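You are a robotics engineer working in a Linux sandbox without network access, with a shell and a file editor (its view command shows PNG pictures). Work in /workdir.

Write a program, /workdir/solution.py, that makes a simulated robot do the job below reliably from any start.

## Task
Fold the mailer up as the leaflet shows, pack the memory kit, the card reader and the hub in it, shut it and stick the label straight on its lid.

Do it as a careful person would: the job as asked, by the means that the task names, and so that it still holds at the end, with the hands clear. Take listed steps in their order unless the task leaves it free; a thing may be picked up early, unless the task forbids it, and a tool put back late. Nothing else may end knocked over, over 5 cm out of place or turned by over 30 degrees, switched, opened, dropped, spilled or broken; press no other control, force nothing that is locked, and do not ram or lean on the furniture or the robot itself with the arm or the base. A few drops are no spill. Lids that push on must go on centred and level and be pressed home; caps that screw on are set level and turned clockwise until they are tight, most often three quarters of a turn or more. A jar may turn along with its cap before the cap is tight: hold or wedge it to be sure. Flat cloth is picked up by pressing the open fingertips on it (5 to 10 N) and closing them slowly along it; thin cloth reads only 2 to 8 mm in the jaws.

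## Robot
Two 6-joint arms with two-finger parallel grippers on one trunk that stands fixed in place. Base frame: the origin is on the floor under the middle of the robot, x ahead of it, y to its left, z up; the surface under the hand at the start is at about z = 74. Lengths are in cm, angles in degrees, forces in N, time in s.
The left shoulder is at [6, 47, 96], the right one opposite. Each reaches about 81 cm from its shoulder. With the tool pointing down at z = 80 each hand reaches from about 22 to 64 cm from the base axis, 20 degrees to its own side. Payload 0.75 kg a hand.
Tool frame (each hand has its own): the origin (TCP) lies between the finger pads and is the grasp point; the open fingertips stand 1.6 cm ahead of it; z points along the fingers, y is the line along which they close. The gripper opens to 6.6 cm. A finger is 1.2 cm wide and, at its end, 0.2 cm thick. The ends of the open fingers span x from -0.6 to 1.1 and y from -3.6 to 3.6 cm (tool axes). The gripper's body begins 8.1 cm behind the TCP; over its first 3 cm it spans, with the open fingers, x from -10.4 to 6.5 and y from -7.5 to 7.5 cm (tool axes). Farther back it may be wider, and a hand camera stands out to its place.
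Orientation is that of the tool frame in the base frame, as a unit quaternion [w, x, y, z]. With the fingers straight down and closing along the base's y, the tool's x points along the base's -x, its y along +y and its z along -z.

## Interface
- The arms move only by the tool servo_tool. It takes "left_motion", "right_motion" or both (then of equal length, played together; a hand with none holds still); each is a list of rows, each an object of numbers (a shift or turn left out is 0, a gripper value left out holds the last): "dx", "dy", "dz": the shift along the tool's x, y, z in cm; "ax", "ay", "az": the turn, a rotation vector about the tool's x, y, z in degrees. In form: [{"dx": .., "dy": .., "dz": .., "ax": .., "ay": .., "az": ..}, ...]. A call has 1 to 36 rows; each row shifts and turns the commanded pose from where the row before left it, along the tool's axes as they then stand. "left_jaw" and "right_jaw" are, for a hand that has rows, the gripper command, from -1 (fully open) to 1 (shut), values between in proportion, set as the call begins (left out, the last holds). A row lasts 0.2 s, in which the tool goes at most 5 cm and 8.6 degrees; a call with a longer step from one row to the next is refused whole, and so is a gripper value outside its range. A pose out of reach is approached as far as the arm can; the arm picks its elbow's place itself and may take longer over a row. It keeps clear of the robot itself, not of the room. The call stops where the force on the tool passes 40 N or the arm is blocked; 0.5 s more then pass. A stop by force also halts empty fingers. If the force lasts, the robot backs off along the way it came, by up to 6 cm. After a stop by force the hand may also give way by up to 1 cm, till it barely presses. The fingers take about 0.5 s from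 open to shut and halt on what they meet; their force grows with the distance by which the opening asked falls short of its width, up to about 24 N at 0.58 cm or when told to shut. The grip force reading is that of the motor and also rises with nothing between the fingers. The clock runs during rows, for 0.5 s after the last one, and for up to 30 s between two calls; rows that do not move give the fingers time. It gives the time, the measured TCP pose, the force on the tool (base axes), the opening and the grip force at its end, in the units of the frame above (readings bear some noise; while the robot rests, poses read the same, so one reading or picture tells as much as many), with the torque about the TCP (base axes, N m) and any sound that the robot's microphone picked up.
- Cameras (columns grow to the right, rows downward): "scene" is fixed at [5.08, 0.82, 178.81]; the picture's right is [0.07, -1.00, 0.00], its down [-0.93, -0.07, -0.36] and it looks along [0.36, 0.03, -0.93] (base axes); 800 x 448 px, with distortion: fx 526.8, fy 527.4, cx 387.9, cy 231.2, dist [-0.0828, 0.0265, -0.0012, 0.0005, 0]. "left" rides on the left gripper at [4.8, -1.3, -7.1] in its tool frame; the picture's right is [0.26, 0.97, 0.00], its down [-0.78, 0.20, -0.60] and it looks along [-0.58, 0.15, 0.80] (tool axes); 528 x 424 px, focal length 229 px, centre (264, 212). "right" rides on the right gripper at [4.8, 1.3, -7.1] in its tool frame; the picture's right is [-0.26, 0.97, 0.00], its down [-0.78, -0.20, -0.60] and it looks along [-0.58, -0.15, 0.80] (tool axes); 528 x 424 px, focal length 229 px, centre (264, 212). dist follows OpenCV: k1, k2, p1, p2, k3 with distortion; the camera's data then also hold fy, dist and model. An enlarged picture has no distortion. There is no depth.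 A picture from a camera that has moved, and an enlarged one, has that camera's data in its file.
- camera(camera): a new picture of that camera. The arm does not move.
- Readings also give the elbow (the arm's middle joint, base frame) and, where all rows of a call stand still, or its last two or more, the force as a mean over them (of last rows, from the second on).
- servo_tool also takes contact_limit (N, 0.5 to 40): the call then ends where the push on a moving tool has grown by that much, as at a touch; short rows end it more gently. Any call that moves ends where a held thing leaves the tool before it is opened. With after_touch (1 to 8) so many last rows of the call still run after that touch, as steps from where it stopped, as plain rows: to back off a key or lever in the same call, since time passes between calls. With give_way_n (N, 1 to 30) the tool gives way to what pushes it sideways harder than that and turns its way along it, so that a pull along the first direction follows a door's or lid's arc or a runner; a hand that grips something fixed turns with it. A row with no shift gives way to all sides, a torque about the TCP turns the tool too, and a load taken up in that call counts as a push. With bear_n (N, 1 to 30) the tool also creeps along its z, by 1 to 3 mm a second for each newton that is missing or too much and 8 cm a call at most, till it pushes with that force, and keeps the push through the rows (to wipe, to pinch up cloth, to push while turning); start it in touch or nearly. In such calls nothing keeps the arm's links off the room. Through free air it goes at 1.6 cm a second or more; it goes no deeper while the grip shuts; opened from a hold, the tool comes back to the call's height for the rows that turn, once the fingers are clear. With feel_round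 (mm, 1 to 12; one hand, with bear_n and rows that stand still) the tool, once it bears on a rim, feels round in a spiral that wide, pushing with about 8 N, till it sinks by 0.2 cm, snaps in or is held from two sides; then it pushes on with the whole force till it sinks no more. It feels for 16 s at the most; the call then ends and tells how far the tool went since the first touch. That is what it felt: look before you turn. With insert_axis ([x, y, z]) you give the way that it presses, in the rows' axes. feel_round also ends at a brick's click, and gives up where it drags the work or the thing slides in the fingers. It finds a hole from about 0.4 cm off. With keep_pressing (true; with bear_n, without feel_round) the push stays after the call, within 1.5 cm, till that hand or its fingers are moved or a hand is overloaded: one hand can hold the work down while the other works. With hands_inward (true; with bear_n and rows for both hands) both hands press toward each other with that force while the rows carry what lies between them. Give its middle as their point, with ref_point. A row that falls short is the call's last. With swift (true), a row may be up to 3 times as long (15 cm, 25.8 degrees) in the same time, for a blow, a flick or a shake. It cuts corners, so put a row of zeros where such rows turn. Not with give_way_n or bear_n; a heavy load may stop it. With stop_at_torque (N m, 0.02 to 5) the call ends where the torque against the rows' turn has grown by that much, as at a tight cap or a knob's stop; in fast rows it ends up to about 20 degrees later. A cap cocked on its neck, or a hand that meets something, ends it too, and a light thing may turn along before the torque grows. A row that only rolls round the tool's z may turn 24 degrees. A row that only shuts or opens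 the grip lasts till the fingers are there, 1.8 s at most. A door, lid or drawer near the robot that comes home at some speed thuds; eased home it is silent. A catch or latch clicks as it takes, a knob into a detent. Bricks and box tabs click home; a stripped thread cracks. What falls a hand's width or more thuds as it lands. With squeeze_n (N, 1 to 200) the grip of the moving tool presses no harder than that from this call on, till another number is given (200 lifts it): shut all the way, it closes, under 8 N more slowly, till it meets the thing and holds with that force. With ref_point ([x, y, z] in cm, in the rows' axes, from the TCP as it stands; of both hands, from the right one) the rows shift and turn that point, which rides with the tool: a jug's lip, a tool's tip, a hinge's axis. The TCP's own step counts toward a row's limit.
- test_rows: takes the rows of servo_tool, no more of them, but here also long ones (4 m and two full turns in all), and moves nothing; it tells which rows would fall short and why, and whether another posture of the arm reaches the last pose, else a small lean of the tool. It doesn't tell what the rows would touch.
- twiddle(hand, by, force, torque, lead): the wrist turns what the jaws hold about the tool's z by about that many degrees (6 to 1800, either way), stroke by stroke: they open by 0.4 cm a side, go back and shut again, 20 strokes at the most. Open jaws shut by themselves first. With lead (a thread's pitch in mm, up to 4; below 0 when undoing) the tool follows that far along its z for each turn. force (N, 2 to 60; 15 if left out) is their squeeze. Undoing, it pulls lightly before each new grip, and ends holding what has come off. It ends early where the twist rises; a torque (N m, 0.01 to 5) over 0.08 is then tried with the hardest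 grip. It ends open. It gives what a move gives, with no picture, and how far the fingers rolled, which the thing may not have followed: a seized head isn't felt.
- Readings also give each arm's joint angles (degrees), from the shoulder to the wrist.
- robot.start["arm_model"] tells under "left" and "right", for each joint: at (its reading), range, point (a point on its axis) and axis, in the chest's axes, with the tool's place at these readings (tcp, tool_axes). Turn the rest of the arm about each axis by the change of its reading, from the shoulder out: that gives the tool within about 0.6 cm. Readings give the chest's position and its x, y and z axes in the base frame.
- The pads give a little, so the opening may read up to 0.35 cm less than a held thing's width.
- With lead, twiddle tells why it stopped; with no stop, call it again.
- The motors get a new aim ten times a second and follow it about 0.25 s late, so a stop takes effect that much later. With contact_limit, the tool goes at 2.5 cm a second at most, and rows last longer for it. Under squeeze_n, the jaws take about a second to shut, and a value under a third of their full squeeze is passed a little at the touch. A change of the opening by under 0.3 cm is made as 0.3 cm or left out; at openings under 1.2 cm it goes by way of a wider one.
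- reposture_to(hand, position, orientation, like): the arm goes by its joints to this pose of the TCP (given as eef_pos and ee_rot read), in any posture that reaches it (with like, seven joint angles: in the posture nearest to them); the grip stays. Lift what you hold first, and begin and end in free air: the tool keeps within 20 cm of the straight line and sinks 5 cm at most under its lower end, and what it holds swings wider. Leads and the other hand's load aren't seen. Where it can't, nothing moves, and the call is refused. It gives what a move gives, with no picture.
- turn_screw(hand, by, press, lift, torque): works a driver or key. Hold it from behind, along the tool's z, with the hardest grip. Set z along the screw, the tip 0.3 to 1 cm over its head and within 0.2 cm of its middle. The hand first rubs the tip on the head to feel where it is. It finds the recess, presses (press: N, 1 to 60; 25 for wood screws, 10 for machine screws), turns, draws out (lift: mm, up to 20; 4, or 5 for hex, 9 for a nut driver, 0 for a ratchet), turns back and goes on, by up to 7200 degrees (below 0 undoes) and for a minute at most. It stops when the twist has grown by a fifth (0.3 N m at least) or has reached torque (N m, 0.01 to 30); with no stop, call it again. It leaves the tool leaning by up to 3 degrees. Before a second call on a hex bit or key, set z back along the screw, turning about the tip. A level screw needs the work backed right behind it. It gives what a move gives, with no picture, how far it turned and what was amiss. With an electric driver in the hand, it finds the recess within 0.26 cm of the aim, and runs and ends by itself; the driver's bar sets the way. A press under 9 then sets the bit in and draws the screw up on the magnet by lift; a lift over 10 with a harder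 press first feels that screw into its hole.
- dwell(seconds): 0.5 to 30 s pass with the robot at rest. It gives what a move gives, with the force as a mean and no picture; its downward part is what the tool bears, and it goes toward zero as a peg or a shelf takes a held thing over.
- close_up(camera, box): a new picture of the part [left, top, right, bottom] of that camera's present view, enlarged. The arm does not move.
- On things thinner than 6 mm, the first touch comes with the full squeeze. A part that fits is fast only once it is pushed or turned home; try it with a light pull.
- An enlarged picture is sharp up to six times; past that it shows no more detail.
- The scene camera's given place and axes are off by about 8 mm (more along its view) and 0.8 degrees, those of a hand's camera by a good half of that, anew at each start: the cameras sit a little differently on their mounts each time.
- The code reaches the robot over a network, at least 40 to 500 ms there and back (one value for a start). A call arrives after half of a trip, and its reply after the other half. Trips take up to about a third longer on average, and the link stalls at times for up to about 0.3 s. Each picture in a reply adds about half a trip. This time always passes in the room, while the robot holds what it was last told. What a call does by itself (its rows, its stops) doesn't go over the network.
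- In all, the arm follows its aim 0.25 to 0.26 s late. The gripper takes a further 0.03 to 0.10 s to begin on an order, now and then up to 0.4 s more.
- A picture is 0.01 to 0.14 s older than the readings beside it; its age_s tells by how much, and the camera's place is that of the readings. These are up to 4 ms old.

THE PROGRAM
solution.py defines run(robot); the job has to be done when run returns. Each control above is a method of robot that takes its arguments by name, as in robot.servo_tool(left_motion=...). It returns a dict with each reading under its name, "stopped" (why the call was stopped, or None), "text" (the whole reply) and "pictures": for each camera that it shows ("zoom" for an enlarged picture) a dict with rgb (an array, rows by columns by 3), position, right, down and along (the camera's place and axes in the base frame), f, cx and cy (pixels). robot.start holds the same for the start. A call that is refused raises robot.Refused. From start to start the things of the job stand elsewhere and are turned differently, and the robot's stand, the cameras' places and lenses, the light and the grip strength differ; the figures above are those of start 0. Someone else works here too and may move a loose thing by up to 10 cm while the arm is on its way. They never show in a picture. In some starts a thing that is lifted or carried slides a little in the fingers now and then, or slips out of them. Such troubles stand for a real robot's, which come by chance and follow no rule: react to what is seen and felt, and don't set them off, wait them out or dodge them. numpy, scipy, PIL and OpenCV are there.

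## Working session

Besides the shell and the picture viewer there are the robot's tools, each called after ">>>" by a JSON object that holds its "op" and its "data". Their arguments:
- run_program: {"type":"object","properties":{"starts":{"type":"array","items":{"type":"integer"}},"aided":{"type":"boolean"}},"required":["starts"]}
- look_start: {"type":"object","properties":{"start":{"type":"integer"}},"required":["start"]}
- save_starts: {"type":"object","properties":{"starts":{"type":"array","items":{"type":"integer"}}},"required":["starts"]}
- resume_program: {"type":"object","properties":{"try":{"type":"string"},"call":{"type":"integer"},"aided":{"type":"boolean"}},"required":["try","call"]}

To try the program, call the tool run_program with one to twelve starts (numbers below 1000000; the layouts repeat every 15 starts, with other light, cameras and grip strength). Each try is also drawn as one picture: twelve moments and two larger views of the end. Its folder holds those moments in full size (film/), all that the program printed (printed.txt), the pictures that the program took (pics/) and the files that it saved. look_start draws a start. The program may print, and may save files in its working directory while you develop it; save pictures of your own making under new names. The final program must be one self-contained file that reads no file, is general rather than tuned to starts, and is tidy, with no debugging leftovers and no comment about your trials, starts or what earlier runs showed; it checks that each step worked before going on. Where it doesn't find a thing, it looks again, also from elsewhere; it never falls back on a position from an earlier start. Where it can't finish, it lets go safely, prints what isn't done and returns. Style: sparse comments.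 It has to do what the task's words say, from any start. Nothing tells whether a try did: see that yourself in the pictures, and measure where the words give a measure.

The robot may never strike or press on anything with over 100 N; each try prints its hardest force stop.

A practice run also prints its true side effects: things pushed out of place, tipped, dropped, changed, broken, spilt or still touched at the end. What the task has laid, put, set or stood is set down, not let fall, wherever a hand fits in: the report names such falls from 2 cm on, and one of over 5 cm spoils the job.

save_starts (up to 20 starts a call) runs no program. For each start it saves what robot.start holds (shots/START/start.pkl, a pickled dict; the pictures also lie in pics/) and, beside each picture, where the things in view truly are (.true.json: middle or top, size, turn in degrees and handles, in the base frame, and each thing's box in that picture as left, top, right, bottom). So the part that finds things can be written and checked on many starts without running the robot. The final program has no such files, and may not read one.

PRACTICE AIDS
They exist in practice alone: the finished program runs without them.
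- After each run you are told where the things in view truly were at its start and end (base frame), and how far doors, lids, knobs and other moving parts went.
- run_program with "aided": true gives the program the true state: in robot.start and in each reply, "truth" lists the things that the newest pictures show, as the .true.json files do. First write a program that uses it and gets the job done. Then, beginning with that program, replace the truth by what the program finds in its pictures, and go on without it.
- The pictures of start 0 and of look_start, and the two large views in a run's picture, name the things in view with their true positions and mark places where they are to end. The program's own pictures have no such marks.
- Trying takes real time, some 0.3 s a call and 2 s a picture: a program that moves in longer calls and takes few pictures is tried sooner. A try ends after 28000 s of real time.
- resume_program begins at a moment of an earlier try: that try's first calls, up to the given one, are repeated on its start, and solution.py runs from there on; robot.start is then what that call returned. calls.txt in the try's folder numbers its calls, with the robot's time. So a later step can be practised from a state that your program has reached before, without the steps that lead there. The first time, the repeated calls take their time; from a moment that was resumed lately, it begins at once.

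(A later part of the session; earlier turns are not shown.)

View /tmp/a.png

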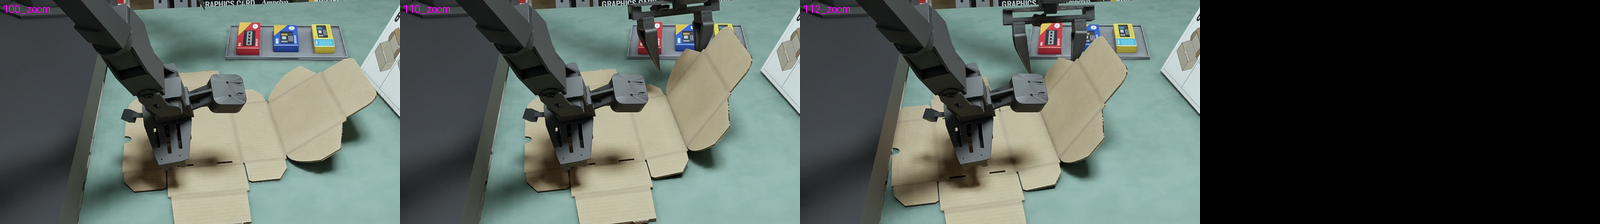

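```bash
cd /workdir; ls dev runs | head -80; wc -l dev/*.py
```

```text
dev:
base.py
dbg.py
e1.py
e2.py
e3.py
e4.py
e5.py
e6.py
e7.py
e8.py
e9.py
ex.py
job.py
kin.py
last.sh
lay.py
mk.sh
model.py
mont.py
mot.py
plan.py
rect.py
vis.py

runs:
002_start1
003_start0
004_start0
005_start2
006_start3
007_start3
008_start3
009_start3
010_start3
011_start3
012_start3
013_start7
014_start3
015_start3
016_start3
017_start0
018_start3
019_start3
020_start3
021_start3
022_start3
023_start3
024_start3
    9 dev/base.py
   12 dev/dbg.py
   31 dev/e1.py
   19 dev/e2.py
   13 dev/e3.py
   14 dev/e4.py
   18 dev/e5.py
   24 dev/e6.py
    2 dev/e7.py
   26 dev/e8.py
   25 dev/e9.py
   41 dev/ex.py
   47 dev/job.py
   29 dev/kin.py
   24 dev/lay.py
   49 dev/model.py
   13 dev/mont.py
   91 dev/mot.py
   20 dev/plan.py
   10 dev/rect.py
  130 dev/vis.py
  647 total
```

```bash
cd /workdir; cat dev/base.py dev/model.py dev/mot.py
```

```text
import numpy as np, cv2, pickle, copy
from scipy.spatial.transform import Rotation as Rot
from scipy.optimize import least_squares
np.set_printoptions(precision=2, suppress=True, linewidth=160)
def qR(q): return Rot.from_quat([q[1],q[2],q[3],q[0]]).as_matrix()
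def rv(R): return np.degrees(Rot.from_matrix(R).as_rotvec())
def Rv(v): return Rot.from_rotvec(np.radians(np.asarray(v,float))).as_matrix()
def Rz(a): return Rv([0,0,a])
DOWN=np.diag([-1.,1,-1])
def _half(side):
    m=lambda P:[(side*u,v) for u,v in P]; n='R' if side>0 else 'L'; ax=(0,-side,0)
    ear=[(8.99,5.75),(13.4,5.75),(13.87,6.2),(13.87,10.15),(11.3,11.55),(8.99,11.55)]
    return {'outer'+n:('floor',(side*9.33,0),ax,m([(9.33,-5.52),(15.84,-5.52),(15.84,5.52),(9.33,5.52)])),
            'top'+n:('outer'+n,(side*15.84,0),ax,m([(15.84,-5.2),(16.5,-5.1),(16.5,5.1),(15.84,5.2)])),
            'inner'+n:('top'+n,(side*16.5,0),ax,m([(16.5,-5.1),(22.7,-4.82),(22.7,4.82),(16.5,5.1)])),
            'earF'+n:('front',(side*8.99,0),ax,m([(u,-v) for u,v in ear])),
            'earB'+n:('back',(side*8.99,0),ax,m(ear)),
            'wing'+n:('lid',(side*8.14,0),ax,m([(8.14,12.1),(9.3,12.4),(10.4,12.9),(11.4,13.65),(12.3,14.6),(13.72,16.7),(13.72,19.75),(8.14,21.7)]))}
def _rect(u,v0,v1): return [(-u,v0),(u,v0),(u,v1),(-u,v1)]
PANELS={'floor':(None,(0,0),(1,0,0),_rect(9.33,-5.41,5.41)),
        'front':('floor',(0,-5.41),(-1,0,0),_rect(8.99,-11.8,-5.41)),
        'back':('floor',(0,5.41),(1,0,0),_rect(8.99,5.41,11.87)),
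        'lid':('back',(0,11.87),(1,0,0),_rect(8.17,11.87,22.25)),
        'flap':('lid',(0,22.25),(1,0,0),[(-7.68,22.25),(7.68,22.25),(7.68,26.2),(7.1,27.6),(5.7,28.2),(-5.7,28.2),(-7.1,27.6),(-7.68,26.2)]),
        **_half(1),**_half(-1)}
def panel_frames(ang):
    T={None:(np.eye(3),np.zeros(3))}
    for n,(par,h,ax,_) in PANELS.items():
        R,t=T[par]; S=cv2.Rodrigues(np.array(ax,float)*np.radians(ang.get(n,0)))[0]; h=np.array([*h,.15])
        T[n]=R@S,t+R@(h-S@h)
    return T
def on_panel(ang,n,u,v,w=.15):
    R,t=panel_frames(ang)[n]; return R@[u,v,w]+t
def _hull(a,b,step=.8):
    n=lambda d:np.linspace(0,1,int(d/step)+2)
    out=[]
    for t in n(abs(a[4]-b[4])):
        x0,x1,y0,y1,z=np.array(a)*(1-t)+np.array(b)*t
        out+=[(x0+(x1-x0)*i,y0+(y1-y0)*j,z) for i in n(x1-x0) for j in n(y1-y0) if t in(0,1) or i in(0,1) or j in (0,1)]
    return np.array(out)
def hand_parts(h,width):
    o=width/2; cy=-1.4 if h=='left' else 1.4
    f=np.vstack([_hull((-.6,.6,o,o+.2,1.6),(-2.5,2.5,o+.3,o+2.7,-4.7),.5),_hull((-2.5,2.5,o+.3,o+2.7,-4.7),(-1.8,1.8,o+.3,o+2.4,-8.1))])
    return {'f+':f,'f-':f*[1,-1,1],'rail':_hull((-2.2,2.2,-7.5,7.5,-8.1),(-3,3,-7.5,7.5,-11)),
            'cam':_hull((4.2,6.5,cy-1.2,cy+1.2,-6.6),(3,6.5,cy-1.2,cy+1.2,-9.2)),
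            'mount':_hull((-9,-6,-2.2,2.2,-9.5),(-10.5,-2,-2.2,2.2,-14)),'wrist':_hull((-2.5,2.5,-2.5,2.5,-11),(-3,3,-3,3,-21),1.2)}
def panel_distance(P,ang):
    out={}; T=panel_frames(ang)
    for n,(_,_,_,poly) in PANELS.items():
        R,t=T[n]; Q=(P-t)@R; A=np.array(poly,float); E=np.roll(A,-1,0)-A
        D=Q[:,None,:2]-A; k=np.clip((D*E).sum(2)/(E*E).sum(1),0,1); d=np.linalg.norm(D-k[...,None]*E,axis=2).min(1)
        c=D[...,0]*E[:,1]-D[...,1]*E[:,0]; d[(c>0).all(1)|(c<0).all(1)]=0
        out[n]=np.hypot(d,Q[:,2]-.15).min()-.15
    return out
def ori(az,tu=0,tv=0):
    # fingers down, hand camera toward azimuth az, top leaning to +u by tu and to +v by tv
    return Rv([-tv,0,0])@Rv([0,tu,0])@Rz(az+180)@DOWN
def cs(a): return np.cos(np.radians(a)),np.sin(np.radians(a))
FRICTION=np.array([.3,.58,.53,.28,.18,.36])
STIFF=np.radians([71,250,240,60,75,16])
HANDS=('left','right')
class Arm:
    def __init__(s,name,start):
        s.name=name; s.model=Chain(start['arm_model'][name],np.array(start['chest position'])); s.chain=s.model
        s.read(start); s.aim=s.q.copy(); s.slip=np.array([0,-1.,0,0,0,0]); s.force=np.zeros(3); s.tip=np.array([.32,0,1.6])
        s.cmd=s.model.fk(s.command(s.aim))
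        v=View(start['pictures'][name]); p,R=s.model.fk(s.q); s.eye=R.T@(v.pos0-p),R.T@v.R0; s.fix=np.zeros(15)
    def corrected(s,fix):
        c=copy.copy(s.model); c.at=c.at-fix[:6]; c.point=c.point+fix[12:]; c.tcp=c.tcp+fix[12:]; return c
    def camera(s,q,fix=None):
        fix=s.fix if fix is None else fix; p,R=s.corrected(fix).fk(q)
        return p+R@(s.eye[0]+fix[9:12]),R@Rv(fix[6:9])@s.eye[1],p
    def read(s,r):
        q=np.array(r[s.name+'_joint angles'])[[0,1,3,4,5,6]]
        s.raw=np.array(r[s.name+'_eef_pos']),qR(r[s.name+'_ee_rot'])
        s.q=.5*(q+s.model.ik(s.raw,q)); s.width=r[s.name+'_grip_width']
    def command(s,q):
        p,R,pts,axs=s.model.frames(q)
        def torque(x,f,n=6): return np.einsum('ij,ij->i',np.cross(x-pts,f),axs)/100*(np.arange(6)<n)
        sag=torque(pts[2],[0,0,-4.],2)+torque(pts[4],[0,0,-5.],4)+torque(p-12*R[:,2],[0,0,-1.])
        return q+FRICTION*s.slip+(torque(p+R@s.tip,s.force)-sag)/STIFF
    def step(s,pose,force):
        q=s.chain.ik(pose,s.aim); s.slip=np.clip(s.slip+(q-s.aim)/.12,-1,1); s.aim=q; s.force=force
        if np.linalg.norm(s.chain.fk(q)[0]-pose[0])>.2: log('  SHORT',s.name,pose[0],q)
        p,R=s.cmd; s.cmd=s.model.fk(s.command(q))
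        return dict(zip(('dx','dy','dz','ax','ay','az'),map(float,(*(R.T@(s.cmd[0]-p)),*rv(R.T@s.cmd[1])))))
    def pose(s): return s.chain.fk(s.aim)
    def now(s): return s.chain.fk(s.q)
def line(a,b,n):
    d=rv(a[1].T@b[1]); return [(a[0]+(b[0]-a[0])*t,a[1]@Rv(d*t)) for t in np.arange(1,n+1)/n]
def steps(a,b,step): return np.linspace(a,b,int(np.ceil(abs(b-a)/step))+1)[1:]
class Bot:
    """Moves the fingertips through points given in the mailer's frame."""
    def __init__(s,robot):
        s.robot=robot; s.r=robot.start; s.arm={h:Arm(h,s.r) for h in HANDS}; s.st=dict(x=36.,y=4.,yaw=-90.); s.scene_fix=np.zeros(6)
        s.scene={k:v for k,v in s.r['pictures']['scene'].items()}; s.frame()
    def frame(s,st=None):
        st=st or s.st; s.c=np.array([st['x'],st['y'],TABLE]); s.G=Rz(st['yaw'])
    def play(s,paths,forces,jaw=None,free=False,**kw):
        n=len(next(iter(paths.values())))
        for i in range(0,n,36):
            a={h+'_motion':[s.arm[h].step((s.c+s.G@(p-R@s.arm[h].tip),s.G@R),f) for (p,R),f in list(zip(v,forces[h]))[i:i+36]] for h,v in paths.items()}
            a.update({h+'_jaw':j for h,j in (jaw or {}).items()})
            s.r=s.robot.servo_tool(**a,**kw); st=s.r['stopped']
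            for arm in s.arm.values(): arm.read(s.r)
            if st:
                for h in paths:
                    a=s.arm[h]; a.cmd=a.raw; a.aim=a.q.copy(); a.force=np.zeros(3)
                return st
        if free:
            for h in paths:
                a=s.arm[h]; a.cmd=a.model.fk(a.command(a.aim)+.6*(a.q-a.aim)*(np.abs(a.slip)>.99))
    def at(s,h,real=False):
        a=s.arm[h]; p,R=a.now() if real else a.pose(); return s.G.T@(p+R@a.tip-s.c),s.G.T@R
    def lag(s,h): return s.at(h,True)[0]-s.at(h)[0]
    def tip(s,**t):
        for h,y in t.items(): s.arm[h].tip=np.array([.32,y,1.6])
    def mv(s,step=3.,jaw=None,force={},free=False,turn=6.,kw={},rows=2,**to):
        to={h:v if isinstance(v,list) else [v] for h,v in to.items()}
        segs=max(map(len,to.values())); cur={h:s.at(h) for h in to}; paths={h:[] for h in to}
        for i in range(segs):
            nxt={h:v[min(i,len(v)-1)] for h,v in to.items()}
            nxt={h:(cur[h][0] if p is None else np.array(p,float),cur[h][1] if R is None else R) for h,(p,R) in nxt.items()}
            n=max(max(np.linalg.norm(nxt[h][0]-cur[h][0])/step,np.linalg.norm(rv(cur[h][1].T@nxt[h][1]))/turn,1 if segs>1 else rows) for h in to)
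            for h in to: paths[h]+=line(cur[h],nxt[h],int(np.ceil(n)))
            cur=nxt
        forces={}
        for h,v in paths.items():
            f0=s.arm[h].force; f1=s.G@np.array(force[h],float) if h in force else f0
            forces[h]=[f0+(f1-f0)*min(1,(k+1)/min(len(v),4)) for k in range(len(v))]
        return s.play(paths,forces,jaw,free,**kw)
    def path(s,A,jaw=None,**fn):
        P={h:[f(a) for a in A] for h,f in fn.items()}
        return s.play({h:[(np.array(p[0],float),p[1]) for p in v] for h,v in P.items()},{h:[s.G@np.array(p[2],float) for p in v] for h,v in P.items()},jaw)
    def press(s,**f): return s.mv(rows=4,force=f,**{h:(None,None) for h in f})
    def grip(s,**j): return s.mv(rows=3,jaw=j,**{h:(None,None) for h in j})
    def land(s,**to):
        for z in (4,1.2): s.mv(free=True,step=2 if z==4 else 1,**{h:(np.add(p,[0,0,z]),R) for h,(p,R) in to.items()})
        return s.mv(step=.4,**to)
    def hand_view(s,h,sd=(.3,.15)):
        a=s.arm[h]; r=s.robot.camera(camera=h); v=View(r['pictures'][h],sd=sd); v.q=a.q.copy()
        v.pos0,v.R0,v.pivot=a.camera(v.q); return v
    def scene_view(s,P=None,size=None,sd=(.1,.1)):
        if P is None: pic=s.robot.camera(camera='scene')['pictures']['scene']
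        else:
            v=View(s.scene); v.fix=s.scene_fix; x,y=v.project(np.array(P,float)); H,W=v.rgb.shape[:2]
            h=min(v.pic['f']*size/v.local(P)[2]/2,H/2); w=h*W/H; x=np.clip(x,w,W-w); y=np.clip(y,h,H-h)
            pic=s.robot.close_up(camera='scene',box=[int(x-w),int(y-h),int(x+w),int(y+h)])['pictures']['zoom']
        v=View(pic,sd=sd); v.fix=s.scene_fix.copy(); return v
```

```bash
cd /workdir; cat dev/kin.py dev/vis.py dev/job.py dev/ex.py dev/e8.py dev/e9.py dev/mk.sh dev/last.sh dev/plan.py dev/dbg.py
```

```text
class Chain:
    """Forward and inverse kinematics of one arm, joint angles in degrees."""
    def __init__(s, model, chest):
        keep=[0,1,3,4,5,6]
        s.at=np.array(model['at'])[keep]; s.range=np.array(model['range'])[keep]
        s.point=np.array(model['point'])[keep]+chest
        s.axis=np.array(model['axis'])[keep]; s.axis/=np.linalg.norm(s.axis,axis=1)[:,None]
        s.tcp=np.array(model['tcp'])+chest
        u,_,vt=np.linalg.svd(np.array(model['tool_axes']).T); s.R=u@vt
    def frames(s,q):
        R=np.eye(3); t=np.zeros(3); pts=[]; axs=[]
        for a,p,d in zip(s.axis,s.point,np.radians(q-s.at)):
            pts.append(R@p+t); axs.append(R@a)
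            S=cv2.Rodrigues(a*d)[0]; t=t+R@(p-S@p); R=R@S
        return R@s.tcp+t,R@s.R,np.array(pts),np.array(axs)
    def fk(s,q): return s.frames(q)[:2]
    def jac(s,q):
        p,R,pts,axs=s.frames(q)
        return np.vstack([np.cross(axs,p-pts).T*np.pi/180,axs.T])
    def ik(s,pose,q):
        q=np.array(q,float)
        for _ in range(30):
            p,R,pts,axs=s.frames(q)
            e=np.r_[pose[0]-p,rv(pose[1]@R.T)]
            if np.abs(e).max()<1e-3: break
            J=np.vstack([np.cross(axs,p-pts).T*np.pi/180,axs.T])
            d=np.linalg.solve(J.T@J+1e-5*np.eye(6),J.T@e)
            q=np.clip(q+d*min(1,20/np.abs(d).max()),s.range[:,0]+2,s.range[:,1]-2)
        return q
class View:
    """A picture with its camera; fix = turn (deg) about pivot and shift (cm) that correct the camera's place."""
    def __init__(s,pic,pivot=None,sd=(.8,.8)):
        s.pic=pic; s.rgb=pic['rgb']; s.pos0=np.array(pic['position'],float)
        u,_,vt=np.linalg.svd(np.array([pic['right'],pic['down'],pic['along']],float).T); s.R0=u@vt
        s.pivot=s.pos0 if pivot is None else np.array(pivot); s.fix=np.zeros(6); s.sd=np.repeat(sd,3)
        im=cv2.GaussianBlur(s.rgb.astype(np.float32),(0,0),.8); L=np.log(im+8)
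        s.im=im; s.red=L[...,0]-L[...,1]; s.blue=L[...,2]-L[...,1]; s.diff=im[...,0]-im[...,1]
        ramp=lambda x,a,b:np.clip((x-a)/(b-a),0,1)
        lit=ramp(im[...,1],28,42)
        s.card=ramp(s.red,0,.05)*ramp(s.red,.45,.35)*ramp(s.blue,-.04,-.09)*ramp(s.blue,-.65,-.5)*lit
        s.mat=ramp(s.red,-.02,-.07)*ramp(s.red,-.6,-.45)*ramp(s.blue,.12,.05)*lit
    def place(s,fix=None):
        fix=s.fix if fix is None else fix; S=cv2.Rodrigues(np.radians(fix[:3]))[0]
        return s.pivot+S@(s.pos0-s.pivot)+fix[3:],S@s.R0
    def local(s,P,fix=None):
        p,R=s.place(fix); return (P-p)@R
    def pixel(s,Q):
        c=s.pic; z=np.maximum(Q[...,2],.5); x,y=Q[...,0]/z,Q[...,1]/z
        if 'dist' in c:
            k1,k2,p1,p2,k3=c['dist']; r=np.minimum(x*x+y*y,1.5); k=1+r*(k1+r*(k2+r*k3))
            x,y=x*k+2*p1*x*y+p2*(r+2*x*x),y*k+p1*(r+2*y*y)+2*p2*x*y
        return np.stack([c['cx']-.5+c['f']*x,c['cy']-.5+c.get('fy',c['f'])*y],-1)
    def project(s,P,fix=None): return s.pixel(s.local(P,fix))
    def sample(s,im,px):
        px=np.asarray(px,np.float32); q=px.reshape(len(px),-1,2)
        return cv2.remap(im,q[...,0],q[...,1],cv2.INTER_LINEAR).reshape(px.shape[:-1]+im.shape[2:])
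    def fill(s,mask,P,value=1):
        Q=s.local(P); near=Q[:,2]<1
        if near.all(): return
        if near.any():
            a,b=Q[near][:,None],Q[~near][None]
            Q=np.vstack([Q[~near],(a+(b-a)*((1-a[...,2])/(b[...,2]-a[...,2]))[...,None]).reshape(-1,3)])
        cv2.fillConvexPoly(mask,cv2.convexHull(np.int32(np.round(s.pixel(Q)*8))),value,shift=3)
NAMES=list(PANELS)
def _edges():
    out=[]
    for i,n in enumerate(NAMES):
        A=np.array(PANELS[n][3],float)
        for a,b in zip(A,np.roll(A,-1,0)):
            L=np.linalg.norm(b-a); k=max(1,int(L/.45)); t=(b-a)/L; o=np.array([t[1],-t[0]]); o*=np.sign(o@(a-A.mean(0)))
            out+=[(i,*(a+(b-a)*(j+.5)/k),*t,*o) for j in range(k)]
    out=np.array(out); u,v=np.abs(out[:,1]),out[:,2]
    return out[~((u>22.6)&(np.abs(np.abs(v)-2.8)<1.2)|(v<-11.7)&(u<1.3))]
EDGES=_edges()
def mailer_frames(st):
    G=Rz(st['yaw']); c=np.array([st['x'],st['y'],TABLE]); T=panel_frames(st)
    return np.array([G@T[n][0] for n in NAMES]),np.array([G@T[n][1]+c for n in NAMES])
TABLE=74.
def mailer_mask(view,st):
    mask=np.zeros(view.rgb.shape[:2],np.uint8)
    for n,R,t in zip(NAMES,*mailer_frames(st)):
        view.fill(mask,np.array([(u,v,w) for u,v in PANELS[n][3] for w in(0,.3)])@R.T+t)
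    return mask
def outline(view,st):
    R,t=mailer_frames(st); i=EDGES[:,0].astype(int); z=np.zeros((len(i),1))
    world=lambda p:np.einsum('nij,nj->ni',R[i],p)+t[i]
    p=np.hstack([EDGES[:,1:3],z+.15]); Q=view.local(world(p)); px=view.pixel(Q)
    d=view.project(world(p+.1*np.hstack([EDGES[:,3:5],z])))-px
    n=np.c_[d[:,1],-d[:,0]]/(np.linalg.norm(d,axis=1)[:,None]+1e-9)
    n*=np.sign(((view.project(world(p+.1*np.hstack([EDGES[:,5:7],z])))-px)*n).sum(1)+1e-9)[:,None]
    p[:,2]+=.15*np.sign(((view.project(world(p+[0,0,.1]))-px)*n).sum(1)); px=view.project(world(p))
    mask=mailer_mask(view,st).astype(np.float32); h,w=mask.shape
    ok=(Q[:,2]>2)&(px>3).all(1)&(px<[w-4,h-4]).all(1)&(view.sample(mask,px[:,None]+n[:,None]*np.array([2,3.5])[:,None]).max(1)<.3)
    return i[ok],p[ok],px[ok],n[ok],Q[ok,2]/view.pic['f']
def find_edges(view,px,n,reach):
    k=np.arange(-reach-4,reach+5.); line=px[:,None]+n[:,None]*k[:,None]
    card,mat,diff=(view.sample(im,line) for im in(view.card,view.mat,view.diff))
    j=np.arange(4,len(k)-4)
    score=np.minimum((card[:,j-2]+card[:,j-3])/2,(mat[:,j+2]+mat[:,j+3])/2)
    best=((score>.6)*((diff[:,j-1]-diff[:,j+1])+30)/(1+(k[j]/reach)**2*2)).argmax(1); r=np.arange(len(px))
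    w=best[:,None]+4+np.arange(-2,3); g=np.maximum(diff[r[:,None],w-1]-diff[r[:,None],w+1],0)**2+1e-6
    return (g*k[w]).sum(1)/g.sum(1),score[r,best]>.6
def fit_mailer(views,st,sd,reaches=(24,16,10,6,4,3)):
    """Fits the entries of st named in sd, and the views' fixes, to the card's outline against the mat."""
    keys=list(sd); st={**dict.fromkeys(keys,0.),**st}; m=len(keys)
    x0=np.r_[[st[k] for k in keys],np.concatenate([v.fix for v in views])]; x=x0.copy()
    prior=np.r_[[sd[k] for k in keys],np.concatenate([v.sd for v in views])]
    state=lambda x:{**st,**dict(zip(keys,x))}
    for reach in reaches:
        found=[]; total=0
        for v in views:
            i,p,px,n,size=outline(v,state(x)); total+=len(i)
            d,ok=find_edges(v,px,n,reach) if len(i) else (np.zeros(0),np.zeros(0,bool))
            found.append((i[ok],p[ok],(px+n*d[:,None])[ok],n[ok],np.hypot(.5,.04/size[ok])))
        def residual(x):
            R,t=mailer_frames(state(x))
            return np.concatenate([((v.project(np.einsum('nij,nj->ni',R[i],p)+t[i],x[m+6*k:m+6*k+6])-px)*n).sum(1)/s for k,(v,(i,p,px,n,s)) in enumerate(zip(views,found))])
        r=residual(x); J=np.array([(residual(x+e)-r)/.01 for e in np.eye(len(x))*.01]).T; dx=np.zeros(len(x))
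        for _ in range(6):
            w=1/(1+((r+J@dx)/(reach/2.5))**2)/(reach/3)**2/4
            H=J.T@(J*w[:,None])+np.diag(prior**-2.); dx=-np.linalg.solve(H,J.T@(w*r)+(x-x0)/prior**2)
        x+=dx
        for k,v in enumerate(views): v.fix=x[m+6*k:m+6*k+6].copy()
    err=np.sqrt(np.diag(np.linalg.inv(H))); r=residual(x)
    return state(x),dict(zip(keys,err),hits=int((np.abs(r)<2).sum()),of=total,rms=np.sqrt(np.mean(np.minimum(r*r,9))) if len(r) else 9,cam=err[m:],found=found)
FINGER=np.array([[1.59,1.56,-2],[.81,.04,1.68],[-.17,0,1.6],[-1.42,.33,-2]])
def finger_outline(width):
    out=[]
    for side in(1,-1):
        for a,b,n,t0,t1 in zip(FINGER,FINGER[1:],(16,5,16),(0,.15,0),(1,.9,1)):
            out+=[[*((a+(b-a)*t+[0,width/2,0])*[1,side,1]),*((b-a)*[1,side,1]),side] for t in t0+(t1-t0)*(np.arange(n)+.5)/n]
    return np.array(out)
MOUNT_SD=np.repeat([.4,.5],3)
def fit_mount(view,grey,eye,width):
    """How the hand camera sits on the gripper, from the open fingers' dark outline; returns the fix and its residual function."""
    S=finger_outline(width); x=np.zeros(6); r=np.arange(len(S))
    proj=lambda x,P:view.pixel((P-eye[0]-x[3:])@Rv(x[:3])@eye[1])
    for reach in(44,36,30,20,12,8,5,3):
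        px=proj(x,S[:,:3]); t=proj(x,S[:,:3]+.01*S[:,3:6])-px; n=np.c_[-t[:,1],t[:,0]]*S[:,6:]; n/=np.linalg.norm(n,axis=1)[:,None]
        k=np.arange(-reach-4,reach+5.); g=view.sample(grey,px[:,None]+n[:,None]*k[:,None]); j=np.arange(4,len(k)-4)
        step=(g[:,j+2]-g[:,j-2])*(g[:,j-3]<75)*(g[:,j+3]>85); best=(step/(1+(k[j]/reach)**2)).argmax(1)
        w=best[:,None]+4+np.arange(-2,3); e=np.maximum(g[r[:,None],w+1]-g[r[:,None],w-1],0)**2+1e-6
        ok=step[r,best]>35; px=px+n*((e*k[w]).sum(1)/e.sum(1))[:,None]
        res=lambda x,ok=ok,px=px,n=n:((proj(x,S[ok,:3])-px[ok])*n[ok]).sum(1)/.7
        x=least_squares(lambda x:np.r_[res(x),x/MOUNT_SD],x,loss='soft_l1',f_scale=reach/3,max_nfev=8).x
    return x,res
def search_mailer(views,st,span,turn,step=1.):
    """Best place for the mailer on a grid about st, by card inside its outline and mat outside."""
    c=np.array([st['x'],st['y'],TABLE]); R,t=mailer_frames(st); probes=[]
    for v in views:
        i,p,px,n,_=outline(v,st); k=slice(None,None,max(1,len(i)//90))
        if not len(i): continue
        P=(np.einsum('nij,nj->ni',R[i],p)+t[i])[k]; d=n[k]@v.place()[1][:,:2].T*.7*step
        probes.append((v,v.card-v.mat,np.vstack([P-d,P+d])-c,np.repeat([1.,-1],len(P))))
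    g=np.arange(-span,span+.01,step); shifts=np.array([(x,y,0) for x in g for y in g]); best=(-1e9,0,0)
    for a in np.arange(-turn,turn+.01,3*step):
        score=sum(v.sample(im,v.project((P@Rz(a).T+c)[None]+shifts[:,None]))@sg for v,im,P,sg in probes)
        best=max(best,(score.max(),a,score.argmax()))
    return {**st,'x':st['x']+shifts[best[2],0],'y':st['y']+shifts[best[2],1],'yaw':st['yaw']+best[1]},best[0]/sum(len(p[3]) for p in probes)
SIDE={'left':-1,'right':1}
POSE_SD=dict(x=1.,y=1.,yaw=3.)
def outward(h,lean=0,tv=0,roll=0): return ori(90-SIDE[h]*(90+roll),SIDE[h]*lean,tv)
class Job(Bot):
    def calibrate(s):
        s.frame(dict(x=34,y=4,yaw=-90))
        s.mv(free=True,jaw=dict(left=-1,right=-1),**{h:((SIDE[h]*30,-3,27),outward(h,15,0,45)) for h in HANDS})
        scene=s.scene_view(sd=(.8,.8)); st,score=search_mailer([scene],dict(x=37,y=3,yaw=-90),20,60)
        st,_=fit_mailer([scene],st,dict(x=5,y=5,yaw=10),(10,6,4,3)); log('scene',st,score)
        scene=s.scene_view(np.array([st['x'],st['y'],TABLE])+Rz(st['yaw'])@[0,7,0],48,(.8,.8))
        s.frame(dict(x=35,y=st['y']*.6,yaw=-90)); views={h:[] for h in HANDS}
        for u,v,w,lean,tv,roll in((16,-2,20,5,0,0),(15,-4,14,10,-15,60),(14,-2,11,30,-15,95),(13,4,10,30,0,10),(15,9,13,25,10,-45),(17,9,16,5,-5,-70),(17,2,9,-5,0,-15),(16,-2,14,20,-10,35)):
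            s.mv(free=True,**{h:((SIDE[h]*u,v,w),outward(h,lean,tv,roll)) for h in HANDS})
            for h in HANDS: views[h].append(s.hand_view(h))
        fingers={}
        for h,a in s.arm.items():
            grey=np.percentile([v.im[...,1] for v in views[h]],75,axis=0).astype(np.float32)
            a.fix[6:12],fingers[h]=fit_mount(views[h][0],grey,a.eye,a.width)
        x=np.r_[st['x'],st['y'],st['yaw'],s.arm['left'].fix,s.arm['right'].fix]; x0=np.r_[x[:3],np.zeros(30)]
        sd=np.r_[3,3,3,np.tile(np.r_[.7,.7,.7,3,3,3,MOUNT_SD,.3,.3,.3],2)]
        for wide in(True,False,False):
            data=[]
            for k,h in enumerate(HANDS):
                for v in views[h]:
                    v.pos0,v.R0,v.pivot=s.arm[h].camera(v.q); v.fix[:]=0; v.sd=np.repeat((4,2) if wide else (1,.5),3)
                    _,e=fit_mailer([v],st,{},(40,30,24,16,10,6,4,3) if wide else (16,10,6,4,3))
                    i,p,px,n,sg=e['found'][0]
                    if e['hits']>max(40,.35*e['of']) and e['rms']<1.3: data.append((k,v,p,px,n,sg))
            def residual(x):
                out=[(x-x0)/sd]+[2*fingers[h](x[9+15*k:15+15*k]) for k,h in enumerate(HANDS)]; G=Rz(x[2])
                for k,v,p,px,n,sg in data:
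                    c,R,_=s.arm[HANDS[k]].camera(v.q,x[3+15*k:18+15*k]); out.append(((v.pixel((p@G.T+[x[0],x[1],TABLE]-c)@R)-px)*n).sum(1)/sg/2)
                return np.concatenate(out)
            r=least_squares(residual,x,loss='soft_l1',x_scale=sd,max_nfev=15); x=r.x; st=dict(zip(('x','y','yaw'),x))
            for k,h in enumerate(HANDS): s.arm[h].fix=x[3+15*k:18+15*k].copy()
            log('cal',len(data),'%.2f'%np.median(np.abs(r.fun)),x[:3])
        for a in s.arm.values(): a.chain=a.corrected(a.fix); log(a.name,a.fix)
        s.st=st; s.frame(); _,e=fit_mailer([scene],st,{},(30,20,12,8,5,3)); s.scene_fix=scene.fix; log('scene fix',scene.fix,e['hits'],e['of'])
    def find(s,views,sd=POSE_SD):
        s.st,e=fit_mailer(views,s.st,sd,(16,10,6,4,3)); s.frame(); log('find',{k:round(v,1) for k,v in s.st.items() if k in sd},e['hits'],e['of'])
    def drag(s,goal):
        P={h:((SIDE[h]*12,0,.3),outward(h,20)) for h in HANDS}
        s.mv(free=True,jaw=dict(left=1,right=1),**{h:(np.add(p,[0,0,8]),R) for h,(p,R) in P.items()})
        s.land(**P); s.press(left=(0,0,-7),right=(0,0,-7))
        s.st.update(goal); s.frame(); s.mv(step=.8,**P); s.press(left=(0,0,0),right=(0,0,0))
        s.mv(step=1.5,jaw=dict(left=-1,right=-1),**{h:[(np.add(p,[0,0,3]),R),((SIDE[h]*16,0,12),R)] for h,(p,R) in P.items()})
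        s.find([s.hand_view(h) for h in HANDS],dict(x=2,y=2,yaw=5))
import glob,re
_lf=open('log.txt','w')
def log(*a): print(*a,file=_lf); _lf.flush()
SHORT={'front wall':'front','back wall':'back','lid':'lid','tuck flap':'flap'}
for _s,_n in(('left','L'),('right','R')):
    SHORT.update({_s+' outer wall':'outer'+_n,_s+' wall top':'top'+_n,_s+' inner wall':'inner'+_n,_s+' front ear':'earF'+_n,_s+' back ear':'earB'+_n,_s+' lid wing':'wing'+_n})
class Proxy:
    def __init__(s,robot): s.robot=robot; s.start=robot.start; s.n=0; s.truth=robot.start.get('truth'); s.Refused=robot.Refused; s.ang={}; s.job=None
    def __getattr__(s,name):
        def f(**k):
            r=getattr(s.robot,name)(**k); s.n+=1
            if r.get('pictures'):
                s.truth=r.get('truth') or []; s.new={SHORT.get(t['name'][7:],t['name']):t['now'] for t in s.truth if 'now' in t}; s.ang.update(s.new)
            if name=='servo_tool':
                extra=[l for l in r['text'].split('\n') if not re.match(r'(time|left_|right_|chest|left joints|right joints|truth|stops so far)',l)]
                if extra: log('  !!',s.n,r['time'],extra)
            return r
        return f
def save(j,tag):
    d={k:v for k,v in j.__dict__.items() if k not in('robot','arm','r')}
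    arms={h:{k:(v.__dict__ if isinstance(v,Chain) else v) for k,v in a.__dict__.items()} for h,a in j.arm.items()}
    pickle.dump((d,arms,j.robot.n,j.robot.ang,{k:v for k,v in j.r.items() if k!='pictures'}),open('state_%s.pkl'%tag,'wb')); log('== saved',tag,'call',j.robot.n,'t',j.r['time'])
def begin(robot,run=None,tag=None):
    robot=Proxy(robot)
    if not run: return Job(robot)
    d,arms,robot.n,robot.ang,r=pickle.load(open(glob.glob('/workdir/runs/%s*/state_%s.pkl'%(run,tag))[0],'rb'))
    j=Job.__new__(Job); j.__dict__=d; j.robot=robot; j.r=r; j.arm={}
    for h,a in arms.items():
        j.arm[h]=A=Arm.__new__(Arm); A.__dict__=a
        for k in('model','chain'): c=Chain.__new__(Chain); c.__dict__=a[k]; a[k]=c
    return j
def tr(j,name):
    for t in j.robot.truth or []:
        if t['name']==name: return t
def look(j,tag='',cam=None,update=False,size=34,at=(0,0,4)):
    v=j.hand_view(cam) if cam else j.scene_view(j.c+j.G@at,size); m=tr(j,'mailer')
    if update:
        j.st.update(j.robot.ang)
        if m: j.st.update(x=m['centre'][0],y=m['centre'][1],yaw=m['yaw']); j.frame()
    log(tag,'t%.1f'%j.r['time'],m and (m['centre'],m['yaw'],m['tilt']),' '.join('%s=%.0f'%kv for kv in j.robot.new.items() if abs(kv[1])>1.5),'|',*[h[0]+str(j.lag(h).round(1)) for h in HANDS])
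    return j.robot.ang
def run(robot):
    j=begin(robot,'022','flat'); h,o='left','right'; sd=SIDE[h]
    j.tip(**{h:-sd*3.3,o:0})
    def f(a):
        c,s=cs(a); tv=np.interp(a,[0,30],[8,0]); F=np.interp(a,[0,40,70],[6,5,0])
        R=Rz(-sd*np.degrees(np.arctan(.35*max(c,0))))@outward(h,np.interp(a,[40,85],[0,25]),tv)
        al=min(a/2,12); pt=on_panel(dict(back=al,lid=a-al),'lid',sd*np.interp(a,[60,90],[10.2,8.3]),20.5)-[0,0,np.interp(a,[0,60,90],[.2,.4,4])]
        return pt,R,(-sd*.33*F,-F*c,-F*s)
    p,R,F=f(0); pre=p+[sd*.4,1.2,0]; H=((-sd*3,-4,.5),ori(-90,-sd*35,-10))
    j.mv(free=True,jaw={o:1},**{h:(pre+[0,0,5],R),o:(np.add(H[0],[0,0,8]),H[1])})
    j.land(**{h:(pre,R),o:H}); j.press(**{o:(0,0,-15)})
    j.mv(step=.3,force={h:F,o:(0,5,-16)},**{h:(p,R),o:(None,None)}); look(j,'touch',h)
    for a0,a1 in ((0,45),(45,90)):
        j.path(steps(a0,a1,3),**{h:f,o:lambda a:(*H,(0,np.interp(a,[30,70],[5,1]),-16))}); A=look(j,'lid %d'%a1)
        if A.get('lid',0)<a1*.2: return
    save(j,'l90')
    p,R=j.at(h); j.tip(**{h:0})
    for w in (5,3.5,2,0): j.mv(jaw={h:1-w/3.3},rows=2,**{h:(p+[0,-w/2-.15,0],R)})
    look(j,'pinched'); log(j.arm[h].width); save(j,'pinch')
    def g(a):
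        la=np.interp(a,[12,60,170],[90,90,110])
        return on_panel(dict(back=a,lid=la-a),'lid',sd*8.3,16.6),outward(h,25,90-la),(0,0,0)
    for a0,a1 in ((12,50),(50,90),(90,115),(115,140),(140,170)):
        j.path(steps(a0,a1,4),**{h:g}); A=look(j,'back %d'%a1)
    save(j,'b170')
    j.path(steps(170,90,5),**{h:g}); j.grip(**{h:-1}); j.mv(**{h:(j.at(h)[0]+[sd*9,0,3],None)}); look(j,'rest'); save(j,'b1')
def run(robot):
    j=begin(robot,'023','b1'); h,o='left','right'; sd=SIDE[h]
    j.st.update(x=34.0,y=6.1,yaw=-89.3); j.frame()
    j.tip(**{h:-sd*3.3})
    def f(a):
        c,s=cs(a); R=Rz(-sd*np.degrees(np.arctan(.35*max(c,0))))@outward(h,np.interp(a,[40,85],[10,25]),0)
        al=np.interp(a,[30,90],[0,8]); pt=on_panel(dict(back=al,lid=a-al),'lid',sd*np.interp(a,[60,90],[10.4,8.3]),20.9,0)-[0,0,np.interp(a,[30,65,90],[1.8,2,4.4])]
        return pt,R,(0,0,0)
    p,R,F=f(30); pre=p+[sd*.4,1.5,0]
    j.mv(free=True,**{h:[(pre+[sd*3,-3,10],R),(pre+[0,0,5],R)]}); j.land(**{h:(pre,R)})
    j.mv(step=.5,**{h:(p,R)}); look(j,'touch',h)
    for a0,a1 in ((30,60),(60,90)):
        j.path(steps(a0,a1,3),**{h:f}); A=look(j,'lid %d'%a1)
        if A.get('lid',0)<a1*.6: return
    p,R=j.at(h); j.tip(**{h:0})
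    for w in (5,3.5,2,0): j.mv(jaw={h:1-w/3.3},rows=2,**{h:(p+[0,-w/2-.15,0],R)})
    look(j,'pinched'); log(j.arm[h].width); save(j,'pinch')
    def g(a):
        la=np.interp(a,[12,60,170],[90,90,110])
        return on_panel(dict(back=a,lid=la-a),'lid',sd*8.3,16.6),outward(h,25,90-la),(0,0,0)
    for a0,a1 in ((8,50),(50,90),(90,115),(115,140),(140,170)):
        if j.path(steps(a0,a1,4),**{h:g}): return
        A=look(j,'back %d'%a1)
    save(j,'b170')
    j.path(steps(170,90,5),**{h:g}); j.grip(**{h:-1}); j.mv(**{h:(j.at(h)[0]+[sd*9,0,3],None)}); look(j,'rest'); save(j,'b1')
cd /workdir/dev; cat base.py kin.py model.py vis.py mot.py job.py ex.py $@ > ../solution.py
#!/bin/bash
# prints log of the latest run and makes /tmp/a.png from its pictures: last.sh cols scale [glob]
d=$(ls -d /workdir/runs/* | sort | tail -1); echo $d; cat $d/log.txt
fs=$(ls $d/pics/${3:-*}.png | grep -v /000_)
[ -n "$fs" ] && python3 /workdir/dev/mont.py /tmp/a.png ${1:-3} ${2:-0.65} $fs
# offline pose checks
import sys; sys.path.insert(0,'/workdir/dev')
for f in ('base','kin','model'): exec(open(f'/workdir/dev/{f}.py').read())
from scipy.spatial import cKDTree
ST=pickle.load(open('/workdir/shots/3/start.pkl','rb'))
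CH={h:Chain(ST['arm_model'][h],np.array(ST['chest position'])) for h in('left','right')}
def check(ang,c=(36,4),yaw=-90,lim=1.5,**hands):
    # hands: left=(tcp in mailer frame, R, width)
    W={}; s=''
    for h,(p,R,w) in hands.items():
        parts={k:v@R.T+p for k,v in hand_parts(h,w).items()}; W[h]=np.vstack(list(parts.values()))
        G=Rz(yaw); pb=G@p+[*c,74]; q=CH[h].ik((pb,G@R),CH[h].at); e=np.linalg.norm(CH[h].fk(q)[0]-pb)
        s+=f' {h[0]}: q{q.round(0)}'+(f' SHORT {e:.1f}' if e>.05 else '')
        for k,v in parts.items():
            s+=''.join(f' {k}/{n} {d:.1f}' for n,d in panel_distance(v,ang).items() if d<(lim if k[0]!='f' else .3))
            B=v@G.T+[*c,74]; d=np.maximum(B[:,0]-19,B[:,2]-84).min()
            if d<lim: s+=f' {k}/platform {d:.1f}'
            if k[0]!='f' and v[:,2].min()<3: s+=f' {k}/table {v[:,2].min():.1f}'
    if len(W)>1: s+=' hands %.1f'%cKDTree(W['left']).query(W['right'])[0].min()
    return s
import sys
for f in ('base','kin','model','vis'): exec(open(f'/workdir/dev/{f}.py').read())
def draw(v,st,sc=1):
    im=cv2.resize(v.rgb,None,fx=sc,fy=sc); i,p,px,n,_=outline(v,st)
    for q in px: cv2.circle(im,tuple(np.int32(((q+.5)*sc-.5)*8)),6,(255,0,255),-1,cv2.LINE_AA,3)
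    return im
def show(ims,cols,sc=1):
    h=max(i.shape[0] for i in ims); w=max(i.shape[1] for i in ims)
    ims=[np.pad(i,((0,h-i.shape[0]),(0,w-i.shape[1]),(0,0))) for i in ims]; ims+=[ims[0]*0]*(-len(ims)%cols)
    cv2.imwrite('/tmp/a.png',cv2.resize(np.vstack([np.hstack(ims[i:i+cols]) for i in range(0,len(ims),cols)]),None,fx=sc,fy=sc,interpolation=cv2.INTER_AREA)[...,::-1])
def runlog(n):
    import glob; return pickle.load(open(glob.glob('/workdir/runs/%s*/log.pkl'%n)[0],'rb'))
```

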